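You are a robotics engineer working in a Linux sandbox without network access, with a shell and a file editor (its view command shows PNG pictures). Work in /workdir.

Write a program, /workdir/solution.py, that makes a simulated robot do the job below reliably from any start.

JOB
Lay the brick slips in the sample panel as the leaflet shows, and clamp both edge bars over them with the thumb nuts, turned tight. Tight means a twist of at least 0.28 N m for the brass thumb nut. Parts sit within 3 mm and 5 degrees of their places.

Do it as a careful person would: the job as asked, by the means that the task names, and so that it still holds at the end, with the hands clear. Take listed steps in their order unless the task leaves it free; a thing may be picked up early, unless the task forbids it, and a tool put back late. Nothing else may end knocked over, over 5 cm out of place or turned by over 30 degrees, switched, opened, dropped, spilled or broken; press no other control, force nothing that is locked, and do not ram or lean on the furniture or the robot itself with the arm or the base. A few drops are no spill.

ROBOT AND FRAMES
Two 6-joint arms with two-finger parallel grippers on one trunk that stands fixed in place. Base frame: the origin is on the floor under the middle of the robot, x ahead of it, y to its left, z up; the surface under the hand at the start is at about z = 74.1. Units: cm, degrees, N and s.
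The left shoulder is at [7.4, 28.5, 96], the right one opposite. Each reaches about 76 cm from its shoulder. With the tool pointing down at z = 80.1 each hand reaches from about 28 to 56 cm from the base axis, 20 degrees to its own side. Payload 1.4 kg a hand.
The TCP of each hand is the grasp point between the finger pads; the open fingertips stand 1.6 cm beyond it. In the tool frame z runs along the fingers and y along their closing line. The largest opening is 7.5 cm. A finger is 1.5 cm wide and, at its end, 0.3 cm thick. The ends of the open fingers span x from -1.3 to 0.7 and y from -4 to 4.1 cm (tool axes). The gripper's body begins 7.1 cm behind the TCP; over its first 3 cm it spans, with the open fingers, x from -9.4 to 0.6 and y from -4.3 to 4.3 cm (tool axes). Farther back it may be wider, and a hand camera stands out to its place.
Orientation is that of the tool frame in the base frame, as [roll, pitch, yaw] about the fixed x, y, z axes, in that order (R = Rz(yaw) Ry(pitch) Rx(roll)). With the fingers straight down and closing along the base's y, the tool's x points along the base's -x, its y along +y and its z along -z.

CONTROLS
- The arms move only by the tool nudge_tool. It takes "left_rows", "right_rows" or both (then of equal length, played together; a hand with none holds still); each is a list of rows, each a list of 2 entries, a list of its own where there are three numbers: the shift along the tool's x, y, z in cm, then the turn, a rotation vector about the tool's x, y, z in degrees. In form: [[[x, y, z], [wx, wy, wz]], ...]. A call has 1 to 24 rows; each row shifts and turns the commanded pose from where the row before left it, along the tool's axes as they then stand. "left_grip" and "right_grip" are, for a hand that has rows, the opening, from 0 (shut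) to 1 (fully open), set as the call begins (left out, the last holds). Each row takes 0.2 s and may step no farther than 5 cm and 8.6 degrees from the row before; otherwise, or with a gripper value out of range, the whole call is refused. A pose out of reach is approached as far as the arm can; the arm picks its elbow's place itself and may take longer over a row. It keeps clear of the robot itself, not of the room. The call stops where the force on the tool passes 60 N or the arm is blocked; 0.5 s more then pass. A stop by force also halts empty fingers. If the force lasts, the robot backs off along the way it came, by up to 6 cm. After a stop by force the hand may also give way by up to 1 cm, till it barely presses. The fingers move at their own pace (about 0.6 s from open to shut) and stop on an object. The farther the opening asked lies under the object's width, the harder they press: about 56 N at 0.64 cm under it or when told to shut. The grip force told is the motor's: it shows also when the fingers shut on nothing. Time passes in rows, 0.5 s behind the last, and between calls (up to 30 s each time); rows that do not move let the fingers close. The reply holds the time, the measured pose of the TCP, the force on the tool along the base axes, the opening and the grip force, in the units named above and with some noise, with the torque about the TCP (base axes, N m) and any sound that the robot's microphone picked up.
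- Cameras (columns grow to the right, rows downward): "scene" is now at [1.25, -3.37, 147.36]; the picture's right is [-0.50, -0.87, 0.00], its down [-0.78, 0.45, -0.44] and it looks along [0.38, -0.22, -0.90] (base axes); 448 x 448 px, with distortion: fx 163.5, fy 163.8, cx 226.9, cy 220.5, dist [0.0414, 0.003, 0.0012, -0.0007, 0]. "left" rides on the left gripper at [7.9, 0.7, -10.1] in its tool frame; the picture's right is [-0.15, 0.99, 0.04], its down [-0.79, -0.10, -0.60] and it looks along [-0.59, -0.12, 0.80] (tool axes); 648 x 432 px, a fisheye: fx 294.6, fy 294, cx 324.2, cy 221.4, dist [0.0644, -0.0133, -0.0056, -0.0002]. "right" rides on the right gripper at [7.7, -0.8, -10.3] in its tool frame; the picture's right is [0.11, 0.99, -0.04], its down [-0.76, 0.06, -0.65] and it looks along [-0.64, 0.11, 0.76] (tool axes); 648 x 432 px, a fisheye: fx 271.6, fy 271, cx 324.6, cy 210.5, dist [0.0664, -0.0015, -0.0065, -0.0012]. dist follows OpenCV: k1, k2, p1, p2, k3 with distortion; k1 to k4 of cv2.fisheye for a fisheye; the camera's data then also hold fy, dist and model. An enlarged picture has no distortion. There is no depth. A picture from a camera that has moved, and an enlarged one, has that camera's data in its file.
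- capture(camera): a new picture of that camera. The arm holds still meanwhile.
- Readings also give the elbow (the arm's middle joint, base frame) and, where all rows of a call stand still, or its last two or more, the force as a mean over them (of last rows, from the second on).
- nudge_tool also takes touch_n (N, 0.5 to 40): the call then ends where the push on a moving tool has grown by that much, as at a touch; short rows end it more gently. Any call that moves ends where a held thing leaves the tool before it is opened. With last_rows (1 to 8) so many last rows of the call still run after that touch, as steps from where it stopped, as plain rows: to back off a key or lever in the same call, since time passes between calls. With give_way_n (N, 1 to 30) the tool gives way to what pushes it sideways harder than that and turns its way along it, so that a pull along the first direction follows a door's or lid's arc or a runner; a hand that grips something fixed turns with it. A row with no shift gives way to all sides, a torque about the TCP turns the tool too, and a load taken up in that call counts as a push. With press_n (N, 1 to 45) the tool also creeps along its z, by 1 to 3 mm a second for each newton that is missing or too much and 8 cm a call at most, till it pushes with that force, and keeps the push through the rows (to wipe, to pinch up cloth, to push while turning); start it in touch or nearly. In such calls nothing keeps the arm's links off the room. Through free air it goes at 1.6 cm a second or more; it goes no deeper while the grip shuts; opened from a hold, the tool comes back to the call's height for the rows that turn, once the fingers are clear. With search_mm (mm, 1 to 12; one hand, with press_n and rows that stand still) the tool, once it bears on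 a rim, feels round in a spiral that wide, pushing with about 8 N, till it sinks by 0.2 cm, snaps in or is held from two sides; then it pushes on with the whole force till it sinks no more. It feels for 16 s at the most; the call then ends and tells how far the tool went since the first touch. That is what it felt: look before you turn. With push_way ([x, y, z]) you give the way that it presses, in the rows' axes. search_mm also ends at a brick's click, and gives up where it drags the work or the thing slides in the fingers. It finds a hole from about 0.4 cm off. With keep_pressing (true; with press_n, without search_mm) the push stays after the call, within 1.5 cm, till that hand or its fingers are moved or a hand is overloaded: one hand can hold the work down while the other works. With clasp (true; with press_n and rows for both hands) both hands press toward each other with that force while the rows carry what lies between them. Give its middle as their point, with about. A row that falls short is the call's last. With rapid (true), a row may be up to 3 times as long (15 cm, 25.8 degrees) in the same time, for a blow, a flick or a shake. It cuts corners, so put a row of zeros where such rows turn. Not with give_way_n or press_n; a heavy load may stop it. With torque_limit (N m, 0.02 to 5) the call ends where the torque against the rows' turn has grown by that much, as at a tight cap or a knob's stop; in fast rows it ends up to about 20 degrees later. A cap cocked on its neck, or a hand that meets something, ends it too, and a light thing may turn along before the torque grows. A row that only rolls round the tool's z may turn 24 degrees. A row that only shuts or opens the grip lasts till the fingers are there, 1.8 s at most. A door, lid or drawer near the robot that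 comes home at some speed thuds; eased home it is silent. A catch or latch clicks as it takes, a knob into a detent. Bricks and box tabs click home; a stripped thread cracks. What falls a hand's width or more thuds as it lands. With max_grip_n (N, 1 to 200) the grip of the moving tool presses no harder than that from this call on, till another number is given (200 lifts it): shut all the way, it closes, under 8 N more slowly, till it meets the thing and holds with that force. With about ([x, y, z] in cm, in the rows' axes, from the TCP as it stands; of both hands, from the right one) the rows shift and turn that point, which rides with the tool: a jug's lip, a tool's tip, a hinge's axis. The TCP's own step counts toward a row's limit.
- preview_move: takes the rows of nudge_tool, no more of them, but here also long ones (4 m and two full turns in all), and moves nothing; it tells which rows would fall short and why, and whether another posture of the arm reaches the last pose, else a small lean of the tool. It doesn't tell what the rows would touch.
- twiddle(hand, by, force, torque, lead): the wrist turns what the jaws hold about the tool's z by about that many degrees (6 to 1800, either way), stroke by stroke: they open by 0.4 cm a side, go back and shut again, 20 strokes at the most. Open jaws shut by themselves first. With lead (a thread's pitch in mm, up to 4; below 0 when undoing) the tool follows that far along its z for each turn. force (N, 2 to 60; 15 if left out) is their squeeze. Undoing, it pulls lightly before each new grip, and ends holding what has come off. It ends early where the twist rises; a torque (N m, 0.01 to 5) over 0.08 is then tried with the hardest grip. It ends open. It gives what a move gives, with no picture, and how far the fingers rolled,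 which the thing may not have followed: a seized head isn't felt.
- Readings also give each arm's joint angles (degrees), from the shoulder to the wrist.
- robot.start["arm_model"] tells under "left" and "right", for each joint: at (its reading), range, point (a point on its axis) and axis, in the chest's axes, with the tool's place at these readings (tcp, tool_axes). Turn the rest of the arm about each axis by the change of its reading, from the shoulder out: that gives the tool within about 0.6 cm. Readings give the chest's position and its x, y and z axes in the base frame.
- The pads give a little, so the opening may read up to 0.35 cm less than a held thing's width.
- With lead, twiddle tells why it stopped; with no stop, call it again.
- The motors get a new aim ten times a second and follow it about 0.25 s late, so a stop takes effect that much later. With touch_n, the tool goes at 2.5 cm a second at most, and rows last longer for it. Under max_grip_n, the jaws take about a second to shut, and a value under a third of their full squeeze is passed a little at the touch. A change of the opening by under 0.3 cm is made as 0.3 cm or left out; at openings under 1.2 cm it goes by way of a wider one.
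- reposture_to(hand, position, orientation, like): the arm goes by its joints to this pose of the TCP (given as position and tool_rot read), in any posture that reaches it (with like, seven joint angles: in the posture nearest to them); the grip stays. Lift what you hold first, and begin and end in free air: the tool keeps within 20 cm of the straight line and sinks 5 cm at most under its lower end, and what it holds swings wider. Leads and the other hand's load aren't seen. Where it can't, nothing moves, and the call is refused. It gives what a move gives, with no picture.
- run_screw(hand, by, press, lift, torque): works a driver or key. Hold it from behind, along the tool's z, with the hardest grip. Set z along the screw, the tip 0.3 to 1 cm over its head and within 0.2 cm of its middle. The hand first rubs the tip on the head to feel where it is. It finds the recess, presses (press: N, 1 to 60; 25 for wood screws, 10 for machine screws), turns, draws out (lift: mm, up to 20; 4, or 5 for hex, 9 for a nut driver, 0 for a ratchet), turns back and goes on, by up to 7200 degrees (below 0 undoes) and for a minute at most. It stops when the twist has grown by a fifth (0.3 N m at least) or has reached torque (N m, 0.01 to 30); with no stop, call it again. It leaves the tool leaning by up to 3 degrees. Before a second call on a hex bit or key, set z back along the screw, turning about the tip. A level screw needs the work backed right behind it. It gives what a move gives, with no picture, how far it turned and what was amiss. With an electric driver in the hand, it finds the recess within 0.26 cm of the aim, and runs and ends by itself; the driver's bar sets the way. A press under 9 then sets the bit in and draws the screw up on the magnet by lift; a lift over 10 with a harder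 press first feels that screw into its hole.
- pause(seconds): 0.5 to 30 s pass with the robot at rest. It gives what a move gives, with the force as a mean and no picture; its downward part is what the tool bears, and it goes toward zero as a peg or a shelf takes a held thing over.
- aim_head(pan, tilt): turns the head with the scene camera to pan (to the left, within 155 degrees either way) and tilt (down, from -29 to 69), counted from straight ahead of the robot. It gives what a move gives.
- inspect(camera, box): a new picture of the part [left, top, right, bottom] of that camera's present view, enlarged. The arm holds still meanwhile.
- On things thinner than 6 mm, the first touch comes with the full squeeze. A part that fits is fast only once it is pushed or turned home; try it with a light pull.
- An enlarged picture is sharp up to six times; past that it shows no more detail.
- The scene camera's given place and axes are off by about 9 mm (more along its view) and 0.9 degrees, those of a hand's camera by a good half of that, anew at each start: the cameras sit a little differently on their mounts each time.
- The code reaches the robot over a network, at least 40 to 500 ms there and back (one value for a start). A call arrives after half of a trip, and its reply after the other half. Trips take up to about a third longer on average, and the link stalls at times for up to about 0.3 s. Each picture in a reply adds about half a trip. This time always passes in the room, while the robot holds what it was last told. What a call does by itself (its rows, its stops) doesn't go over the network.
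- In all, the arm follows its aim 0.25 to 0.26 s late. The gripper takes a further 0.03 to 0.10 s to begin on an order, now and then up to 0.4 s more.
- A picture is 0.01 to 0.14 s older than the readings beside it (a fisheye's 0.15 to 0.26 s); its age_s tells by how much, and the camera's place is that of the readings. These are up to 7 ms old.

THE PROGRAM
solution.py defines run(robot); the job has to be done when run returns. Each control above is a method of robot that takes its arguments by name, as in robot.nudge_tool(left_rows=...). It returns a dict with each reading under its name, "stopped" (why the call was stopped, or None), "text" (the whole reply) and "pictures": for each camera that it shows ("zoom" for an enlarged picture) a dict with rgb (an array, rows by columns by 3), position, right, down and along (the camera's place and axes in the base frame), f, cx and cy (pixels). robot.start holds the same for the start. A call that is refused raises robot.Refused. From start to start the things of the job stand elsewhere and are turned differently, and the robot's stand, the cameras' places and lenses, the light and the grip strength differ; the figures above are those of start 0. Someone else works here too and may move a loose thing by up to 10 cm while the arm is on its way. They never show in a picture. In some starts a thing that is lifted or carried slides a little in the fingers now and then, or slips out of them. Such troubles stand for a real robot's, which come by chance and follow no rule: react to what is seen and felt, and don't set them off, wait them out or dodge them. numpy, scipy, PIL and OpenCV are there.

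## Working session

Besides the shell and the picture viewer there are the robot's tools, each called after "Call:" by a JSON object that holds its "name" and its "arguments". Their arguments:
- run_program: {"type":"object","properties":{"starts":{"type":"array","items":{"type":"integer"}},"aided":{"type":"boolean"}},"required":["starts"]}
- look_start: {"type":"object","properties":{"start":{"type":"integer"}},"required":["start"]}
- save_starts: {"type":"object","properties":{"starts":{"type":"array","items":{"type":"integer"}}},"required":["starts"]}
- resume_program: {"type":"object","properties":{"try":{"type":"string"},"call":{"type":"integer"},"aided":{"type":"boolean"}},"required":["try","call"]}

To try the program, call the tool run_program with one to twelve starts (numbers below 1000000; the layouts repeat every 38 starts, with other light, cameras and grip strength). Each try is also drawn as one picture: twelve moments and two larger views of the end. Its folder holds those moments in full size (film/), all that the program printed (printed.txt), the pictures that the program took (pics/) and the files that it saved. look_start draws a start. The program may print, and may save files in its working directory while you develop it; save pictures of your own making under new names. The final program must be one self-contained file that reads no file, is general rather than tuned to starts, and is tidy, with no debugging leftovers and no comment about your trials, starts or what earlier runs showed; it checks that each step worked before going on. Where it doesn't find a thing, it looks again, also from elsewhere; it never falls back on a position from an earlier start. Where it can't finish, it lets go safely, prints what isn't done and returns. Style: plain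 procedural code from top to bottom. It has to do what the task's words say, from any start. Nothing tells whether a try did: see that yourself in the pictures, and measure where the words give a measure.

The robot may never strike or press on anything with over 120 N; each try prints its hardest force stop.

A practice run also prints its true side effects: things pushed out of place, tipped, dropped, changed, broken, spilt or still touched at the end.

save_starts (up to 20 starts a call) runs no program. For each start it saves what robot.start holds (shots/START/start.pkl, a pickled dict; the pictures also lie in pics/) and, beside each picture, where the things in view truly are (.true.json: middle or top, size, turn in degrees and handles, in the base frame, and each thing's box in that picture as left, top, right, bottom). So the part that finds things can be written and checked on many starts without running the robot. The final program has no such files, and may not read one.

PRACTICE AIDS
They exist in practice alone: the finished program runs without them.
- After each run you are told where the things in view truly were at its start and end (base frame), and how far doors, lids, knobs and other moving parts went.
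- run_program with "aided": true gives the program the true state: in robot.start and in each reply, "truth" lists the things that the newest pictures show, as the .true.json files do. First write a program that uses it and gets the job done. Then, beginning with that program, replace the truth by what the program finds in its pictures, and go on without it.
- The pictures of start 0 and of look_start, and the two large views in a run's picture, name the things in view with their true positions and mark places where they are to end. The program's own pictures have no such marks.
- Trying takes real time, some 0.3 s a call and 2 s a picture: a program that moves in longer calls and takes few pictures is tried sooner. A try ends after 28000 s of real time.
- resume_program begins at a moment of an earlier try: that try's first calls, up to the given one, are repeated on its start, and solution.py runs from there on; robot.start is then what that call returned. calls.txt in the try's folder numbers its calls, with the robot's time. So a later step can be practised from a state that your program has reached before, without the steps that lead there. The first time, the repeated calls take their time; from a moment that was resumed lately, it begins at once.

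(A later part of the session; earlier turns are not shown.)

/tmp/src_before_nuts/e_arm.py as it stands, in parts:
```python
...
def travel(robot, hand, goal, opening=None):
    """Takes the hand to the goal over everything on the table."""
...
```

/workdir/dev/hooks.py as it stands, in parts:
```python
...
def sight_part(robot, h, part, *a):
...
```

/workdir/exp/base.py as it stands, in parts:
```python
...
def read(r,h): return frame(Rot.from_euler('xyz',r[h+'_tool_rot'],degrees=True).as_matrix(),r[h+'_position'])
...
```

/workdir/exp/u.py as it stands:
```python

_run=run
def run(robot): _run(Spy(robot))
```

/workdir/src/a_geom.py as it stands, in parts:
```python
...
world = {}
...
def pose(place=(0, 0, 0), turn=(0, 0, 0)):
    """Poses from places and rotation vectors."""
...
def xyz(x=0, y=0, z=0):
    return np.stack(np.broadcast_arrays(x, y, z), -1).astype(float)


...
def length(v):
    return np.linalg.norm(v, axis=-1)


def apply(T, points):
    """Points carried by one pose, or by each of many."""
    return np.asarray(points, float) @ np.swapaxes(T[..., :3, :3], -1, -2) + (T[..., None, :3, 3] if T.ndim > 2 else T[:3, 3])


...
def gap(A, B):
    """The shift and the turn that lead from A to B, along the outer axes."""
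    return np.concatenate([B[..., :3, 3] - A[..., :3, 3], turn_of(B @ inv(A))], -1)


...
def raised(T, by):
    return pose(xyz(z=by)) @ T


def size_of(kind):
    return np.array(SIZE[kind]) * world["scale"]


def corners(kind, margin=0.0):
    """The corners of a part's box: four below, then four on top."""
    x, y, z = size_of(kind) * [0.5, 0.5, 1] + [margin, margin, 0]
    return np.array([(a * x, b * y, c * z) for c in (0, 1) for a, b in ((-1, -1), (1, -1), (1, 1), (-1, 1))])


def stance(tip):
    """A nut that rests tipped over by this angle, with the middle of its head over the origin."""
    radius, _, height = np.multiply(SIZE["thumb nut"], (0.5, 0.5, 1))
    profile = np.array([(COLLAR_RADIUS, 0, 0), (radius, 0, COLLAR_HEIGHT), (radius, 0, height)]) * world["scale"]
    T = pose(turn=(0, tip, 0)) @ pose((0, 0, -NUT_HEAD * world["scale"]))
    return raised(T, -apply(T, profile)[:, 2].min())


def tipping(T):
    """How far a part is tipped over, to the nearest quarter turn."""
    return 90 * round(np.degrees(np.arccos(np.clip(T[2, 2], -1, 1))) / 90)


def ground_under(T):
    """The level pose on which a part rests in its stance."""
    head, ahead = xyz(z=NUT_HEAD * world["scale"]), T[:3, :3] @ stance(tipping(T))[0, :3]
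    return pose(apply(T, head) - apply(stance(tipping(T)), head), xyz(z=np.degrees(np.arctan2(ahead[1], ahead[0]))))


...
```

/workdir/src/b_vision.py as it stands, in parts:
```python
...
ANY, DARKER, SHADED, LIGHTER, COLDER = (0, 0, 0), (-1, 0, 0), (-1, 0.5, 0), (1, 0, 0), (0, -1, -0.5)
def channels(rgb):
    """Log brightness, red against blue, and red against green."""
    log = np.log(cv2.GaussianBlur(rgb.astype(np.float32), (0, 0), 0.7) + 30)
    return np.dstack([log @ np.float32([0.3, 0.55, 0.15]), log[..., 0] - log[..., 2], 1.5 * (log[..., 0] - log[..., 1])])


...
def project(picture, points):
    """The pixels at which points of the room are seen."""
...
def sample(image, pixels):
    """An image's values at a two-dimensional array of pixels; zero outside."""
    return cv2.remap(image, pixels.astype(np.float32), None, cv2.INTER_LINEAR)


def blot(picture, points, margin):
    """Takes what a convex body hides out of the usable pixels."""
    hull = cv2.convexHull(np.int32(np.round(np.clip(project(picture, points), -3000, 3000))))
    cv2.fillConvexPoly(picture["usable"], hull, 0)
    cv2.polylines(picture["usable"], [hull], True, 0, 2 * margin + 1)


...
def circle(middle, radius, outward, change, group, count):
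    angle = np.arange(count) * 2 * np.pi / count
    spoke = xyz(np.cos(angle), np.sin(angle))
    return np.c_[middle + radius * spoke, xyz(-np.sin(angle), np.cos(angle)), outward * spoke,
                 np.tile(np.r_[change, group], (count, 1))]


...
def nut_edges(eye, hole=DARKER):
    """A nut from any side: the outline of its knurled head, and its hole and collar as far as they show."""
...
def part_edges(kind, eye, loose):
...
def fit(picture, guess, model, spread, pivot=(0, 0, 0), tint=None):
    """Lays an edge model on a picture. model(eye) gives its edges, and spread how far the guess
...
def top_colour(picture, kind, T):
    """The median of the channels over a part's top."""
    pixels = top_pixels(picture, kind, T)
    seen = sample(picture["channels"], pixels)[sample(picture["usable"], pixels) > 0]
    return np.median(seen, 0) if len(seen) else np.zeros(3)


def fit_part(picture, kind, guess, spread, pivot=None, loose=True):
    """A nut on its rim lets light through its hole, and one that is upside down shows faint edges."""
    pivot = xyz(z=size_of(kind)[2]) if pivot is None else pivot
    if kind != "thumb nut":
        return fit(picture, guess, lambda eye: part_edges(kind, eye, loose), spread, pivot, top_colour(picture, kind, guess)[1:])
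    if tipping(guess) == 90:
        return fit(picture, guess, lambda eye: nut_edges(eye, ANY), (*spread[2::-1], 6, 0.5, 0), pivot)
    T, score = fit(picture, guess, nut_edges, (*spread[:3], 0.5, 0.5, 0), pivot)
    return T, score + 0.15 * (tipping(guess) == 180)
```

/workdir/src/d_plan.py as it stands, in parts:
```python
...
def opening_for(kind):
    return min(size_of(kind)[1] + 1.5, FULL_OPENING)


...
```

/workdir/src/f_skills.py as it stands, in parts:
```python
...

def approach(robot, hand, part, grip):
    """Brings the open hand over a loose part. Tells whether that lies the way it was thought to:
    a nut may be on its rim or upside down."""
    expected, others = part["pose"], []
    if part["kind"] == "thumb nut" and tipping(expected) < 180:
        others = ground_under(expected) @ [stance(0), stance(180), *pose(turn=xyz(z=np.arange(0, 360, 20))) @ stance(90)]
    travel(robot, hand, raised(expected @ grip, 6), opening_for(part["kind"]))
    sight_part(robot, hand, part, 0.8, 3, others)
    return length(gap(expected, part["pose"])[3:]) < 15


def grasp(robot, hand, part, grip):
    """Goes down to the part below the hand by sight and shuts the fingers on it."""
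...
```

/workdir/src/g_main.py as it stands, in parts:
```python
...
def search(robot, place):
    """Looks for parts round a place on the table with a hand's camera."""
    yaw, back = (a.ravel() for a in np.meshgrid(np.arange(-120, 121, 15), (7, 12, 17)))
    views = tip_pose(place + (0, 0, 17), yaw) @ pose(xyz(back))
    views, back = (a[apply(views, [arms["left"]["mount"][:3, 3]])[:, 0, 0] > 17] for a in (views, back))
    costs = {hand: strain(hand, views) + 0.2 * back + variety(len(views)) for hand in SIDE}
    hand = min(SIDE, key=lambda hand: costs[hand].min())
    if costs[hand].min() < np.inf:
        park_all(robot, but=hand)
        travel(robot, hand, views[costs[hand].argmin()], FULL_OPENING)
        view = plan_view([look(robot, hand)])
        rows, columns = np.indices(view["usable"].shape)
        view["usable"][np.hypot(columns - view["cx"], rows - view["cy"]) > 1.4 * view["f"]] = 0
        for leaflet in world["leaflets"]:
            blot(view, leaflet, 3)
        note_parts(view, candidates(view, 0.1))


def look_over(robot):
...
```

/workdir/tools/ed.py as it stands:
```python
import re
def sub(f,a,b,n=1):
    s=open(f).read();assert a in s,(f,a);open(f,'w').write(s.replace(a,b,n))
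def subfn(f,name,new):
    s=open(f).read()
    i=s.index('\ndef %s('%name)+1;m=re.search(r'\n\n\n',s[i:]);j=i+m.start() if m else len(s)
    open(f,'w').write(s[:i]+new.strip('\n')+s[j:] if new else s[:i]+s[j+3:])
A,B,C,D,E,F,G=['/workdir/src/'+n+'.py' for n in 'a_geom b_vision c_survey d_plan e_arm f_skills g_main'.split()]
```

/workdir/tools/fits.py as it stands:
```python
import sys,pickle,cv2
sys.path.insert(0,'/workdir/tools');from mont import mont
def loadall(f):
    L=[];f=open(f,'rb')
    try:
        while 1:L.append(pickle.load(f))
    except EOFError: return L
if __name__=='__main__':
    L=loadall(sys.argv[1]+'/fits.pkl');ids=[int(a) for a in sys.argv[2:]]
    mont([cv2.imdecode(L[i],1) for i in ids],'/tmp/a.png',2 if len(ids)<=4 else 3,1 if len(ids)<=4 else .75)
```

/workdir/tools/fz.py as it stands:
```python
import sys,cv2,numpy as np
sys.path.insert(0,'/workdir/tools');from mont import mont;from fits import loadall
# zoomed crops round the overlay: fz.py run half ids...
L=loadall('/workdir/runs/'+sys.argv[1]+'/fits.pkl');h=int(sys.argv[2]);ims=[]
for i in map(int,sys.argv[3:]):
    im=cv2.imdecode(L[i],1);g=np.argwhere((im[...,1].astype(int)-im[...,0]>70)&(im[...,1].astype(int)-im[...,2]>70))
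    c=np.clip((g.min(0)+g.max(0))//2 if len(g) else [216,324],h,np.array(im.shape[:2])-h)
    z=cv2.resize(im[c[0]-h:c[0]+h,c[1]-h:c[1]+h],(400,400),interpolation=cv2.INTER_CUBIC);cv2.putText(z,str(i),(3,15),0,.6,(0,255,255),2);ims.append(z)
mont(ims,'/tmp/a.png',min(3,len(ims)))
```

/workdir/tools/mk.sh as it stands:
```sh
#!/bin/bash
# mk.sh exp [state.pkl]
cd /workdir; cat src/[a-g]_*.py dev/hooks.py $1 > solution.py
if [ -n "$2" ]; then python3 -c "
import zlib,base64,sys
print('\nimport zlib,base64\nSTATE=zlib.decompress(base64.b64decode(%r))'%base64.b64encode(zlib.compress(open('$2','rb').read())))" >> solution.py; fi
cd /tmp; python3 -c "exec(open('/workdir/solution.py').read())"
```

```bash
cd /workdir && grep -E "\] [A-Z]" runs/047_start10/out.txt | grep -v "ADVANCE\|in seat_one" | sed 's/\[0, 1, 2, 3, 4, 5, 6, 7, 8, 9\]//; s/vs plan.*open/open/; s/\[ 38.97 -21.95  74.95\]//; s/2.44947.*//' | cut -c1-140
```

```text
[4 t0] SURVEY   [('t', [58.9, -24.8]), ('t', [52.1, -21.5])] 
[7 t823] NUTSEEN 0 [ 52.33 -21.69   0.12] -0.0 #0 0.84 0.44 0.25 [([59.7, -24.7, 74.8], 0), ([52.8, -21.5, 74.8], 0)]
[9 t825] NUTSEEN 0 [ 52.35 -21.73   0.16] 0.0 #1 0.79 0.00 0.00 [([59.7, -24.7, 74.8], 0), ([52.8, -21.5, 74.8], 0)]
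[13 t830] PICKED right thumb nut 6 open 2.31 
[16 t839] DROPPED
[24 t848] SURVEY   [('t', [58.9, -24.8]), ('t', [57.6, -49.3])] 
[27 t861] NUTSEEN 0 [ 59.21 -24.96   0.29] 0.0 #4 0.76 0.44 0.26 [([59.7, -24.7, 74.8], 0), ([58.3, -49.4, 74.8], 0)]
[29 t863] NUTSEEN 0 [ 59.21 -24.93   0.26] 0.0 #5 0.76 0.00 0.00 [([59.7, -24.7, 74.8], 0), ([58.3, -49.4, 74.8], 0)]
[33 t868] PICKED right thumb nut 6 open 2.31 
[39 t877] SETDOWN right 6 [ 53. -21.]
[42 t887] NUTSEEN 0 [ 53.03 -21.08  -0.03] -0.0 #10 0.86 0.45 0.23 [([53.4, -20.9, 74.8], 0), ([58.3, -49.4, 74.8], 0)]
[44 t889] NUTSEEN 0 [ 52.94 -21.05  -0.08] 0.0 #11 0.85 0.00 0.00 [([53.4, -20.9, 74.8], 0), ([58.3, -49.4, 74.8], 0)]
[48 t894] PICKED right thumb nut 6 open 2.31 
[51 t902] DROPPED
[59 t912] SURVEY   [('t', [57.6, -49.3]), ('t', [40.3, -31.6], 'perched')] 
[62 t923] NUTSEEN 0 [ 41.21 -31.95   2.37] -0.0 #14 0.68 0.52 0.22 [([41.5, -31.8, 77.3], 15), ([58.3, -49.4, 74.8], 0)]
[64 t925] NUTSEEN 0 [ 41.27 -31.97   2.36] -0.0 #15 0.59 0.00 0.00 [([41.5, -31.8, 77.3], 15), ([58.3, -49.4, 74.8], 0)]
[69 t931] PICKED right thumb nut 7 open 2.33 
[72 t938] DROPPED
[80 t949] SURVEY   [('t', [57.6, -49.3]), ('t', [35.1, -25.7], 'perched')] 
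[83 t961] NUTSEEN 0 [ 35.44 -25.73   2.63] 0.0 #18 0.60 0.48 0.48 [([36.0, -25.7, 77.3], 16), ([58.3, -49.4, 74.8], 0)]
[85 t963] NUTSEEN 0 [ 35.42 -25.71   2.69] 0.0 #19 0.57 0.00 0.00 [([36.0, -25.7, 77.3], 16), ([58.3, -49.4, 74.8], 0)]
[89 t969] PICKED right thumb nut 6 open 2.42 
[92 t977] DROPPED
[100 t988] SURVEY   [('t', [43.5, -21.5], 'perched'), ('t', [57.6, -49.3])] 
[103 t1000] NUTSEEN 0 [ 43.8  -21.52   2.58] 0.0 #22 0.81 0.49 0.31 [([44.3, -21.4, 77.4], 0), ([58.3, -49.4, 74.8], 0)]
[105 t1002] NUTSEEN 0 [ 43.84 -21.47   2.63] 0.0 #23 0.75 0.00 0.00 [([44.3, -21.4, 77.4], 0), ([58.3, -49.4, 74.8], 0)]
[109 t1007] PICKED right thumb nut 6 open 2.29 
[112 t1016] DROPPED
[119 t1024] SURVEY   [('t', [57.6, -49.3]), ('t', [44.6, -54.8])] 
[122 t1034] NUTSEEN 180 [ 45.19 -55.72   0.12] -0.0 #26 0.58 0.59 0.83 [([45.6, -55.5, 74.8], 180), ([58.3, -49.4, 74.8], 0)]
[124 t1038] NUTSEEN 180 [ 45.24 -55.88   0.19] -0.0 #27 0.00 0.00 0.54 [([45.6, -55.5, 74.8], 180), ([58.3, -49.4, 74.8], 0)]
[126 t1040] NUTSEEN 180 [ 45.2  -55.76   0.32] -0.0 #28 0.00 0.00 0.63 [([45.6, -55.5, 74.8], 180), ([58.3, -49.4, 74.8], 0)]
[131 t1046] PICKED right thumb nut 7 open 2.31 
[137 t1058] SETDOWN right 6 [ 43.21 -62.54]
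[139 t1063] NUTSEEN 0 [ 57.8 -49.5   0.1] -0.0 #32 0.89 0.44 0.33 [([44.1, -63.3, 75.3], 90), ([58.3, -49.4, 74.8], 0)]
[141 t1065] NUTSEEN 0 [ 57.75 -49.5    0.18] 0.0 #33 0.89 0.00 0.00 [([44.1, -63.3, 75.3], 90), ([58.3, -49.4, 74.8], 0)]
[146 t1071] PICKED right thumb nut 7 open 2.29 
[152 t1080] SETDOWN right 6 [ 47. -51.]
[154 t1086] NUTSEEN 0 [ 47.14 -51.06   0.18] 0.0 #37 0.86 0.41 0.17 [([44.1, -63.3, 75.3], 90), ([47.6, -50.9, 74.8], 0)]
[156 t1088] NUTSEEN 0 [ 47.21 -51.07   0.17] 0.0 #38 0.88 0.00 0.00 [([44.1, -63.3, 75.3], 90), ([47.6, -50.9, 74.8], 0)]
[160 t1093] PICKED right thumb nut 6 open 2.29 
[163 t1101] DROPPED
[171 t1110] SURVEY   [('t', [44.2, -38.9], 'perched'), ('t', [43.2, -62.5])] 
[174 t1122] NUTSEEN 180 [ 44.43 -39.04   2.52] -0.0 #41 0.58 0.57 0.77 [([44.1, -63.3, 75.3], 90), ([44.9, -38.9, 77.4], 180)]
[177 t1130] NUTSEEN 180 [ 44.4  -39.13   2.86] -0.0 #42 0.00 0.00 0.64 [([44.1, -63.3, 75.3], 90), ([44.9, -38.9, 77.4], 180)]
[179 t1132] NUTSEEN 180 [ 44.4  -39.17   2.95] 0.0 #43 0.00 0.00 0.55 [([44.1, -63.3, 75.3], 90), ([44.9, -38.9, 77.4], 180)]
[181 t1136] TROUBLE in pick_up the thumb nut is not in the fingers
[189 t1146] SURVEY   [('t', [44.2, -37.4], 'perched'), ('t', [43.2, -62.5])] 
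[192 t1158] NUTSEEN 180 [ 44.57 -37.68   2.57] 0.0 #44 0.61 0.56 0.71 [([44.1, -63.3, 75.3], 90), ([45.0, -37.5, 77.4], 180)]
[194 t1163] NUTSEEN 180 [ 44.52 -37.75   2.76] -0.0 #45 0.00 0.00 0.71 [([44.1, -63.3, 75.3], 90), ([45.0, -37.5, 77.4], 180)]
[196 t1164] NUTSEEN 180 [ 44.53 -37.74   2.89] -0.0 #46 0.00 0.00 0.55 [([44.1, -63.3, 75.3], 90), ([45.0, -37.5, 77.4], 180)]
[200 t1170] PICKED right thumb nut 6 open 2.25 
[206 t1181] SETDOWN right 6 [ 55.09 -48.  ]
[208 t1186] NUTSEEN 180 [ 56.61 -48.64   0.34] -0.0 #51 0.17 0.63 0.65 [([44.1, -63.3, 75.3], 90), ([56.7, -48.6, 75.3], 90)]
[211 t1195] NUTSEEN 180 [ 55.98 -49.25   0.33] -0.0 #52 0.00 0.00 0.51 [([44.1, -63.3, 75.3], 90), ([56.7, -48.6, 75.3], 90)]
[213 t1197] NUTSEEN 180 [ 55.89 -49.26   0.34] -0.0 #53 0.00 0.00 0.49 [([44.1, -63.3, 75.3], 90), ([56.7, -48.6, 75.3], 90)]
[219 t1204] PICKED right thumb nut 8 open 2.23 
[225 t1215] SETDOWN right 6 [ 53.   -50.09]
[227 t1220] NUTSEEN 180 [ 54.35 -50.82   0.2 ] -90.0 #58 0.25 0.55 0.80 []
[230 t1230] NUTSEEN 180 [ 54.18 -50.86   0.51] -90.0 #59 0.00 0.00 0.55 []
[232 t1232] NUTSEEN 180 [ 54.22 -50.74   0.5 ] -90.0 #60 0.00 0.00 0.59 []
[237 t1238] PICKED right thumb nut 7 open 2.29 
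[244 t1251] SETDOWN right 7 [ 55.21 -56.54]
[246 t1256] NUTSEEN 180 [ 56.65 -57.63  -0.33] -30.0 #64 0.38 0.58 0.61 [([44.1, -63.3, 75.3], 90), ([56.7, -57.4, 75.3], 90)]
[248 t1260] NUTSEEN 180 [ 58.25 -57.7   -0.62] -30.0 #65 0.00 0.00 0.59 [([44.1, -63.3, 75.3], 90), ([56.7, -57.4, 75.3], 90)]
[250 t1262] NUTSEEN 180 [ 59.27 -58.2    0.05] -30.0 #66 0.00 0.00 0.58 [([44.1, -63.3, 75.3], 90), ([56.7, -57.4, 75.3], 90)]
[254 t1268] TROUBLE in pick_up the thumb nut is not in the fingers
[262 t1278] SURVEY   [('t', [43.2, -62.5]), ('t', [59.3, -58.2])] 
[265 t1290] NUTSEEN 180 [ 59.56 -58.66  -2.18] -30.0 #67 0.00 0.00 0.62 [([44.1, -63.3, 75.3], 90), ([56.7, -57.3, 75.3], 90)]
[267 t1292] NUTSEEN 180 [ 60.   -58.25  -1.86] -30.0 #68 0.00 0.00 0.37 [([44.1, -63.3, 75.3], 90), ([56.7, -57.3, 75.3], 90)]
[267 t1292] TROUBLE in pick_up the thumb nut is not where it was
[275 t1302] SURVEY   [('t', [43.2, -62.5]), ('t', [56.2, -57.3])] 
[278 t1314] NUTSEEN 180 [ 56.63 -57.81   0.63] -0.0 #69 0.22 0.56 0.61 [([44.1, -63.3, 75.3], 90), ([56.7, -57.3, 75.3], 90)]
[280 t1317] NUTSEEN 180 [ 57.27 -57.88   0.15] -0.0 #70 0.00 0.00 0.53 [([44.1, -63.3, 75.3], 90), ([56.7, -57.3, 75.3], 90)]
[282 t1319] NUTSEEN 180 [ 56.44 -57.51   1.05] -0.0 #71 0.00 0.00 0.48 [([44.1, -63.3, 75.3], 90), ([56.7, -57.3, 75.3], 90)]
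[289 t1328] PICKED right thumb nut 9 open 2.33 
[295 t1340] SETDOWN right 6 [ 40.21 -54.46]
[298 t1350] NUTSEEN 180 [ 40.83 -53.39   0.09] 30.0 #76 0.21 0.61 0.77 [([44.1, -63.3, 75.3], 90), ([41.4, -53.2, 74.8], 180)]
[301 t1359] NUTSEEN 180 [ 40.88 -53.51   0.25] 30.0 #77 0.00 0.00 0.53 [([44.1, -63.3, 75.3], 90), ([41.4, -53.2, 74.8], 180)]
[303 t1360] NUTSEEN 180 [ 40.88 -53.52   0.32] 30.0 #78 0.00 0.00 0.65 [([44.1, -63.3, 75.3], 90), ([41.4, -53.2, 74.8], 180)]
[307 t1365] PICKED right thumb nut 6 open 2.25 
[314 t1379] SETDOWN right 7 [ 31.21 -60.46]
[316 t1386] NUTSEEN 90 [ 32.37 -59.99   0.1 ] 31.0 #83 0.37 0.73 0.45 [([44.1, -63.3, 75.3], 90), ([32.6, -60.0, 75.3], 90)]
[318 t1388] NUTSEEN 90 [ 32.4  -59.91   0.08] 31.0 #84 0.00 0.64 0.00 [([44.1, -63.3, 75.3], 90), ([32.6, -60.0, 75.3], 90)]
[322 t1393] PICKED right thumb nut 6 open 2.27 
[328 t1404] SETDOWN right 6 [ 28.79 -60.12]
[330 t1410] NUTSEEN 0 [ 28.74 -60.08   0.11] 30.0 #88 0.78 0.40 0.35 [([44.1, -63.3, 75.3], 90), ([29.2, -59.8, 74.8], 0)]
[332 t1412] NUTSEEN 0 [ 28.79 -60.07   0.07] 30.0 #89 0.88 0.00 0.00 [([44.1, -63.3, 75.3], 90), ([29.2, -59.8, 74.8], 0)]
[336 t1417] PICKED right thumb nut 6 open 2.33 
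[346 t1434]   swing True 2 12 [ 0.05 -0.02 -0.   -0.7   0.13  0.4 ] Tz 0.07 2.31 [6.2, -2.3, 0.1]
[348 t1437] STARTED right 11 12 156 12 true [0.06 0.14 0.8  0.  ]
[349 t1440]   swing True 1 156 [-0.09 -0.11  0.01 -0.15  0.53  0.12] Tz -0.05 3.93 [1.0, -1.2, -0.8]
[350 t1442]   swing True 1 153 [-0.16 -0.08 -0.03 -0.3   0.53  0.83] Tz 0.09 2.33 [-4.2, 0.0, -0.7]
[351 t1445]   swing True 1 12 [ 0.02  0.08 -0.06 -0.19  0.27  0.5 ] Tz 0.08 2.33 [2.1, 0.7, -0.3]
[352 t1448]   swing True 1 156 [-0.11 -0.11  0.03 -0.15  0.53  0.32] Tz -0.07 3.95 [4.8, -2.3, -2.2]
[353 t1450]   swing True 1 153 [-0.16 -0.11 -0.01 -0.38  0.59  0.79] Tz 0.07 2.31 [-4.0, 0.6, 0.5]
[354 t1453]   swing True 1 12 [ 0.03  0.11 -0.03 -0.09  0.17  0.6 ] Tz 0.07 2.31 [4.6, -0.9, 0.3]
[355 t1456]   swing True 1 156 [-0.04 -0.15 -0.03 -0.21  0.44  0.22] Tz -0.05 3.93 [4.8, -2.1, -1.9]
[356 t1458]   swing True 1 153 [-0.16 -0.11 -0.04 -0.36  0.45  0.9 ] Tz 0.07 2.29 [-2.7, 1.2, -0.3]
[357 t1461]   swing True 1 12 [ 0.08  0.16 -0.08  0.1   0.38  0.9 ] Tz 0.07 2.29 [4.4, -1.0, -0.8]
[358 t1464]   swing True 1 156 [ 0.04 -0.16 -0.09 -0.32  0.28  0.12] Tz -0.05 3.99 [5.0, -0.5, -0.2]
[359 t1466]   swing True 1 153 [-0.11 -0.06 -0.11 -0.28  0.39  0.69] Tz 0.08 2.31 [-2.4, 0.4, 0.0]
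[360 t1469]   swing True 1 12 [ 0.08  0.11 -0.14  0.01  0.27  0.5 ] Tz 0.07 2.31 [3.7, -1.3, -1.2]
[361 t1472]   swing True 1 156 [-0.02 -0.13 -0.03 -0.24  0.22  0.12] Tz -0.02 3.91 [6.5, -0.9, -2.7]
[362 t1474]   swing True 1 153 [-0.13 -0.08 -0.07 -0.3   0.53  0.43] Tz 0.09 2.33 [-3.7, 0.1, -0.1]
[363 t1477]   swing True 1 12 [ 0.1   0.06 -0.06  0.1   0.57  0.9 ] Tz 0.11 2.33 [3.5, -2.2, -0.5]
[364 t1480]   swing True 1 156 [ 0.02 -0.14 -0.02 -0.35  0.42  0.02] Tz -0.05 3.95 [0.2, -0.5, 0.0]
[365 t1482]   swing True 1 153 [-0.09 -0.05 -0.07 -0.3   0.53  0.67] Tz 0.06 2.33 [-4.1, 1.2, 0.7]
[366 t1484]   swing True 1 12 [ 0.09  0.04 -0.09  0.21  0.38  0.8 ] Tz 0.09 2.33 [0.0, -0.6, -0.7]
[367 t1488]   swing True 1 156 [ 0.02 -0.11 -0.07 -0.15  0.53  0.12] Tz -0.1 3.95 [4.8, -2.3, -2.5]
[368 t1490]   swing True 1 153 [-0.05 -0.04 -0.11 -0.16  0.55  0.88] Tz 0.06 2.31 [-1.6, -0.1, 0.2]
[369 t1493]   swing True 1 12 [ 0.08  0.05 -0.13  0.21  0.38  0.9 ] Tz 0.07 2.31 [5.4, -1.8, 0.2]
[370 t1496]   swing True 1 156 [ 0.02 -0.14 -0.1  -0.07  0.47  0.32] Tz -0.02 3.99 [5.1, -1.1, -1.6]
[371 t1498]   swing True 1 153 [-0.06 -0.08 -0.11 -0.14  0.41  0.69] Tz 0.1 2.31 [-0.1, 0.1, 0.0]
[372 t1503]   swing True 1 12 [ 0.14  0.12 -0.14  0.3   0.48  0.6 ] Tz 0.08 2.29 [4.8, -3.4, 0.1]
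[373 t1506]   swing True 1 156 [ 0.22 -0.11 -0.25 -0.16  0.53  0.22] Tz -0.1 3.99 [6.1, -2.4, -0.6]
[374 t1508]   swing True 1 153 [-0.03 -0.01 -0.26 -0.19  0.69  0.58] Tz 0.11 2.33 [-2.6, -1.0, -0.4]
[375 t1514]   swing True 1 12 [ 0.15  0.04 -0.28  0.2   0.58  0.9 ] Tz 0.04 2.31 [4.7, -2.7, -0.1]
[376 t1517]   swing True 1 156 [ 0.22 -0.13 -0.14 -0.02  0.55  0.12] Tz -0.05 3.93 [1.8, -0.9, -1.7]
[377 t1519]   swing True 1 153 [-0.02 -0.06 -0.2  -0.12  0.77  0.77] Tz 0.05 2.33 [-1.6, 0.3, -0.5]
[378 t1524]   swing True 1 12 [ 0.14  0.04 -0.21  0.59  0.69  1.  ] Tz 0.06 2.33 [2.5, -1.9, -0.9]
[379 t1528]   swing True 1 156 [ 0.28 -0.31 -0.14 -0.07  0.47  0.12] Tz -0.1 3.95 [2.9, -2.3, -0.8]
[381 t1530]   swing True 1 153 [-0.01  0.04 -0.17  0.01  0.79  0.6 ] Tz 0.06 2.31 [-6.3, 2.9, -0.5]
[382 t1536]   swing True 1 12 [ 0.12 -0.01 -0.18  0.3   0.48  0.4 ] Tz 0.06 2.31 [-2.3, 0.3, -0.5]
[383 t1539]   swing True 1 156 [ 0.3  -0.22 -0.11 -0.26  0.36  0.22] Tz -0.09 3.93 [4.6, -0.9, -0.3]
[384 t1541]   swing True 1 153 [-0.06 -0.07 -0.15 -0.15  0.91  0.59] Tz -0.01 2.29 [-5.7, 1.9, -0.1]
[385 t1546]   swing True 1 12 [ 0.17  0.13 -0.16  0.59  0.79  0.9 ] Tz 0.06 2.29 [5.5, -3.6, -0.2]
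[386 t1550]   swing True 1 156 [ 0.33 -0.16 -0.26 -0.21  0.44  0.12] Tz -0.05 3.99 [3.7, -2.3, -0.4]
[387 t1551]   swing True 1 153 [ 0.02 -0.01 -0.3  -0.01  0.93  0.98] Tz 0.07 2.31 [0.9, 0.3, -0.5]
[388 t1557]   swing True 1 12 [ 0.18 -0.01 -0.31  0.57  1.09  1.2 ] Tz 0.1 2.31 [1.1, -0.7, -0.4]
[389 t1560]   swing True 1 156 [ 0.41 -0.18 -0.23 -0.01  0.55  0.32] Tz -0.07 3.91 [1.9, 0.3, -0.7]
[391 t1562]   swing True 1 153 [ 0.06  0.03 -0.2  -0.15  0.91  0.27] Tz 0.09 2.33 [0.4, 0.4, 0.3]
[392 t1568]   swing True 1 12 [ 0.22  0.06 -0.22  0.49  0.69  0.8 ] Tz 0.09 2.33 [2.1, -2.6, 0.0]
[393 t1571]   swing True 1 156 [ 0.49 -0.21 -0.22 -0.29  0.5   0.12] Tz -0.07 3.93 [4.2, -0.9, -0.2]
[395 t1574]   swing True 1 153 [ 0.04  0.06 -0.3   0.09  0.73  0.43] Tz 0.03 2.33 [-3.7, 0.0, 0.5]
[396 t1578] STOP nudge_tool stopped in row 15 (right hand): the torque grew by the amount asked; the commanded pose is now the measured one
[396 t1578]   swing False 1 12 [-0.06 -0.03 -0.29  0.6   1.08 60.2 ] Tz 0.0 2.31 [0.9, 0.7, 0.6]
[397 t1580]   swing True 1 156 [-0.07  0.   -0.31  0.07  0.85  1.12] Tz -0.06 3.91 [5.6, -2.3, -2.3]
[398 t1582]   swing True 1 153 [-0.09 -0.03 -0.37 -0.08  0.98  3.02] Tz 0.45 2.33 [-8.1, 2.5, 0.7]
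[399 t1583]   swing True 1 151 [-0.08 -0.02 -0.35 -0.14  0.92  3.3 ] Tz 0.41 2.33 [-5.4, 1.3, -0.7]
[400 t1584]   swing True 1 148 [-0.09 -0.01 -0.35 -0.2   1.    3.7 ] Tz 0.45 2.33 [-5.3, 0.9, -0.4]
[401 t1584]   swing True 1 146 [-0.06 -0.02 -0.34 -0.39  0.8   4.6 ] Tz 0.43 2.33 [-2.8, -0.6, -0.5]
[402 t1585]   swing True 1 144 [-0.05 -0.01 -0.34 -0.39  0.84  4.6 ] Tz 0.44 2.33 [-2.4, 0.7, 1.1]
[403 t1586]   swing True 1 141 [-0.06 -0.01 -0.35 -0.38  1.02  4.5 ] Tz 0.56 2.33 [-5.1, 1.8, 0.4]
[403 t1586] TIGHTEN True 7 0.07 0.56
[405 t1589] SCREWED right 11 69
```

```bash
cd /workdir && sed -i 's/(400,400)/(260,260)/; s/min(3,len(ims))/min(5,len(ims))/' tools/fz.py && python3 tools/fz.py 047_start10 55 26 27 28 41 42 43 44 45 51 52 53 58 64 65 66 69 70 76 77 83
```

```text
(no output)
```

View /tmp/a.png

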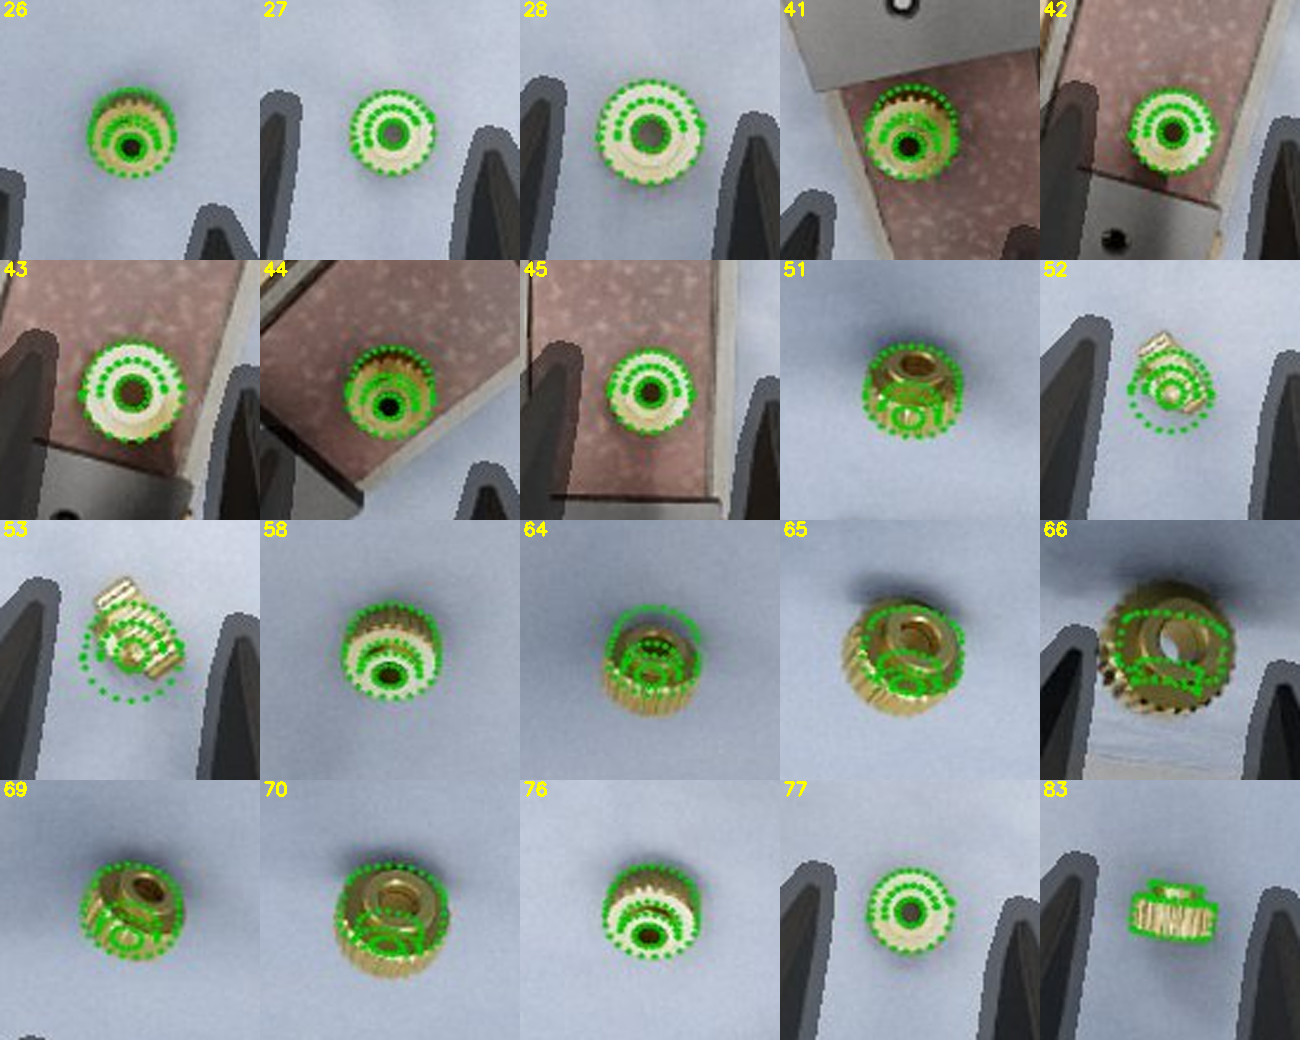

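```bash
cd /workdir && python3 - <<'E'
exec(open('tools/ed.py').read())
s=open(B).read();s=s[:s.index('def fit_part(')]+'''def fit_part(picture, kind, guess, spread, pivot=None, loose=True):
    """A nut on its rim lets light through its hole. One that is upside down shows faint edges, but a very dark hole."""
    pivot = xyz(z=size_of(kind)[2]) if pivot is None else pivot
    if kind != "thumb nut":
        return fit(picture, guess, lambda eye: part_edges(kind, eye, loose), spread, pivot, top_colour(picture, kind, guess)[1:])
    if tipping(guess) == 0:
        return fit(picture, guess, nut_edges, (*spread[:3], 0.5, 0.5, 0), pivot)
    if tipping(guess) == 90:
        return fit(picture, guess, lambda eye: nut_edges(eye, ANY), (0.15, *spread[:2], 6, 0.5, 0), pivot)
    T, score = fit(picture, guess, nut_edges, (*spread[:2], 0.06, 0.5, 0.5, 0), pivot)
    rings = np.array([circle((0, 0, 0), radius, 1, ANY, 0, 12)[:, :3] for radius in (0.15, 0.56)])
    hole, collar = sample(picture["channels"], project(picture, apply(T, rings)))[..., 0].mean(1)
    return T, score + np.clip(collar - hole - 0.3, -0.3, 0.15)


'''
open(B,'w').write(s)
subfn(F,'approach','''
def approach(robot, hand, part, grip):
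    """Brings the open hand over a loose part. Tells whether that lies the way it was thought to:
    a nut may be on its rim, or upside down, which looks like upright from straight above."""
    expected, others = part["pose"], []
    if part["kind"] == "thumb nut":
        on_rim = pose(turn=xyz(z=np.arange(0, 360, 20))) @ stance(90)
        others = ground_under(expected) @ ([*on_rim, stance(180)] + [stance(0)] * (tipping(expected) == 90))
    travel(robot, hand, raised(expected @ grip, 6), opening_for(part["kind"]))
    sight_part(robot, hand, part, 0.8, 3, others)
    return length(gap(expected, part["pose"])[3:]) < 15
''')
E
cat > tools/nut2.py <<'E'
exec(open('/workdir/tools/srch.py').read())
from fits import loadall
def test(c,rgb):
    world['scale']=c['scale'];pic=dict(c['meta'],rgb=rgb,channels=channels(rgb),usable=cv2.imdecode(c['usable'],0))
    g=ground_under(c['guess']);res={0:0,90:0,180:0}
    for w in (1,1.6,2.5,.5):
        for lie in [*(pose(turn=xyz(z=np.arange(0, 360, 20))) @ stance(90)),stance(0),stance(180)]:
            T,s=fit_part(pic,'thumb nut',g@lie,w*np.array([.8,.8,.31,.4,.4,3]));res[tipping(T)]=max(res[tipping(T)],s)
        if max(res.values())>.6: break
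    return '%d(%s)'%(max(res,key=res.get),' '.join('%.2f'%v for v in res.values()))
for run in sys.argv[1:]:
    if run=='old':
        C=pickle.load(open('/workdir/dev/nutcases.pkl','rb'))
        print('; '.join('%d:%s'%(i,test(C[i],C[i]['rgb'])) for i in (8,9,10,11,28,29,30,31,32,39,92,93,94,95,96,69,116)))
    else: print(run,'; '.join('%d:%s'%(c['i'],test(c,cv2.imdecode(c['rgb'],1))) for c in loadall(f'/workdir/runs/{run}/nutcases.pkl') if tipping(c['T']) or c['s']<.7))
E
timeout 570 python3 tools/nut2.py old 046_start10 047_start10
```

```text
8:180(0.62 0.50 0.76); 9:180(0.34 0.54 0.77); 10:180(0.69 0.53 0.80); 11:180(0.35 0.59 0.77); 28:90(0.14 0.83 0.05); 29:90(0.10 0.82 0.00); 30:90(0.01 0.67 0.00); 31:90(0.25 0.79 0.10); 32:90(0.18 0.83 0.02); 39:90(0.24 0.67 0.03); 92:90(0.30 0.40 0.28); 93:90(0.36 0.55 0.00); 94:180(0.25 0.45 0.48); 95:90(0.10 0.49 0.05); 96:90(0.31 0.54 0.04); 69:0(0.83 0.54 0.25); 116:0(0.78 0.49 0.02)
046_start10 13:0(0.67 0.47 0.22); 14:0(0.65 0.46 0.33); 17:180(0.27 0.66 0.73); 19:0(0.65 0.40 0.17); 28:180(0.60 0.58 0.83); 30:180(0.72 0.67 0.90); 31:180(0.52 0.54 0.60); 32:180(0.52 0.54 0.60); 33:180(0.52 0.54 0.60); 34:180(0.52 0.54 0.60); 35:180(0.31 0.50 0.68); 39:90(0.32 0.60 0.12); 40:90(0.32 0.60 0.12); 41:90(0.32 0.60 0.12); 42:90(0.17 0.66 0.06); 43:90(0.22 0.68 0.02); 44:90(0.30 0.62 0.07); 54:90(0.23 0.85 0.11); 55:90(0.41 0.70 0.20); 56:90(0.32 0.58 0.09); 57:90(0.32 0.58 0.09); 58:90(0.32 0.58 0.09); 59:90(0.32 0.58 0.09); 60:90(0.28 0.79 0.19); 61:90(0.06 0.72 0.07); 62:90(0.15 0.65 0.00); 63:90(0.15 0.65 0.00); 64:90(0.15 0.65 0.00); 65:90(0.15 0.65 0.00); 66:90(0.33 0.63 0.09); 67:90(0.33 0.63 0.09); 68:90(0.33 0.63 0.09); 69:90(0.33 0.63 0.09); 70:90(0.41 0.74 0.09); 71:90(0.19 0.72 0.00); 72:90(0.19 0.72 0.00); 73:90(0.19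 0.72 0.00); 74:90(0.19 0.72 0.00); 75:90(0.23 0.71 0.18); 76:90(0.17 0.69 0.13); 77:90(0.17 0.69 0.13); 78:90(0.17 0.69 0.13); 79:90(0.17 0.69 0.13); 80:90(0.27 0.67 0.05); 81:90(0.27 0.67 0.05); 82:90(0.27 0.67 0.05); 83:90(0.27 0.67 0.05)
047_start10 14:0(0.68 0.51 0.23); 15:0(0.59 0.47 0.28); 18:0(0.60 0.48 0.04); 19:0(0.57 0.50 0.27); 26:180(0.58 0.59 0.83); 27:0(0.69 0.40 0.51); 28:180(0.51 0.40 0.60); 41:180(0.58 0.56 0.78); 42:0(0.86 0.52 0.63); 43:0(0.75 0.51 0.55); 44:180(0.61 0.55 0.71); 45:0(0.88 0.45 0.71); 46:0(0.77 0.45 0.54); 51:90(0.17 0.63 0.22); 52:90(0.25 0.65 0.00); 53:90(0.12 0.68 0.16); 58:180(0.25 0.56 0.81); 59:0(0.85 0.44 0.53); 60:0(0.60 0.41 0.58); 64:90(0.38 0.60 0.20); 65:90(0.43 0.62 0.43); 66:90(0.37 0.69 0.09); 67:90(0.32 0.61 0.21); 68:90(0.28 0.53 0.09); 69:90(0.23 0.57 0.17); 70:90(0.45 0.59 0.37); 71:90(0.43 0.72 0.36); 76:180(0.21 0.60 0.77); 77:0(0.82 0.37 0.52); 78:180(0.63 0.39 0.64); 83:90(0.37 0.73 0.04); 84:90(0.27 0.64 0.07)
```

```bash
cd /workdir && python3 - <<'E'
exec(open('tools/ed.py').read())
sub(G,'''        for leaflet in world["leaflets"]:
            blot(view, leaflet, 3)
        note_parts''','''        for leaflet in world["leaflets"]:
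            blot(view, leaflet, 3)
        if "before nuts" in world:
            blot(view, apply(world["panel"], corners("panel")), 0)
        note_parts''')
E
tools/mk.sh exp/u.py
```

```text
(no output)
```

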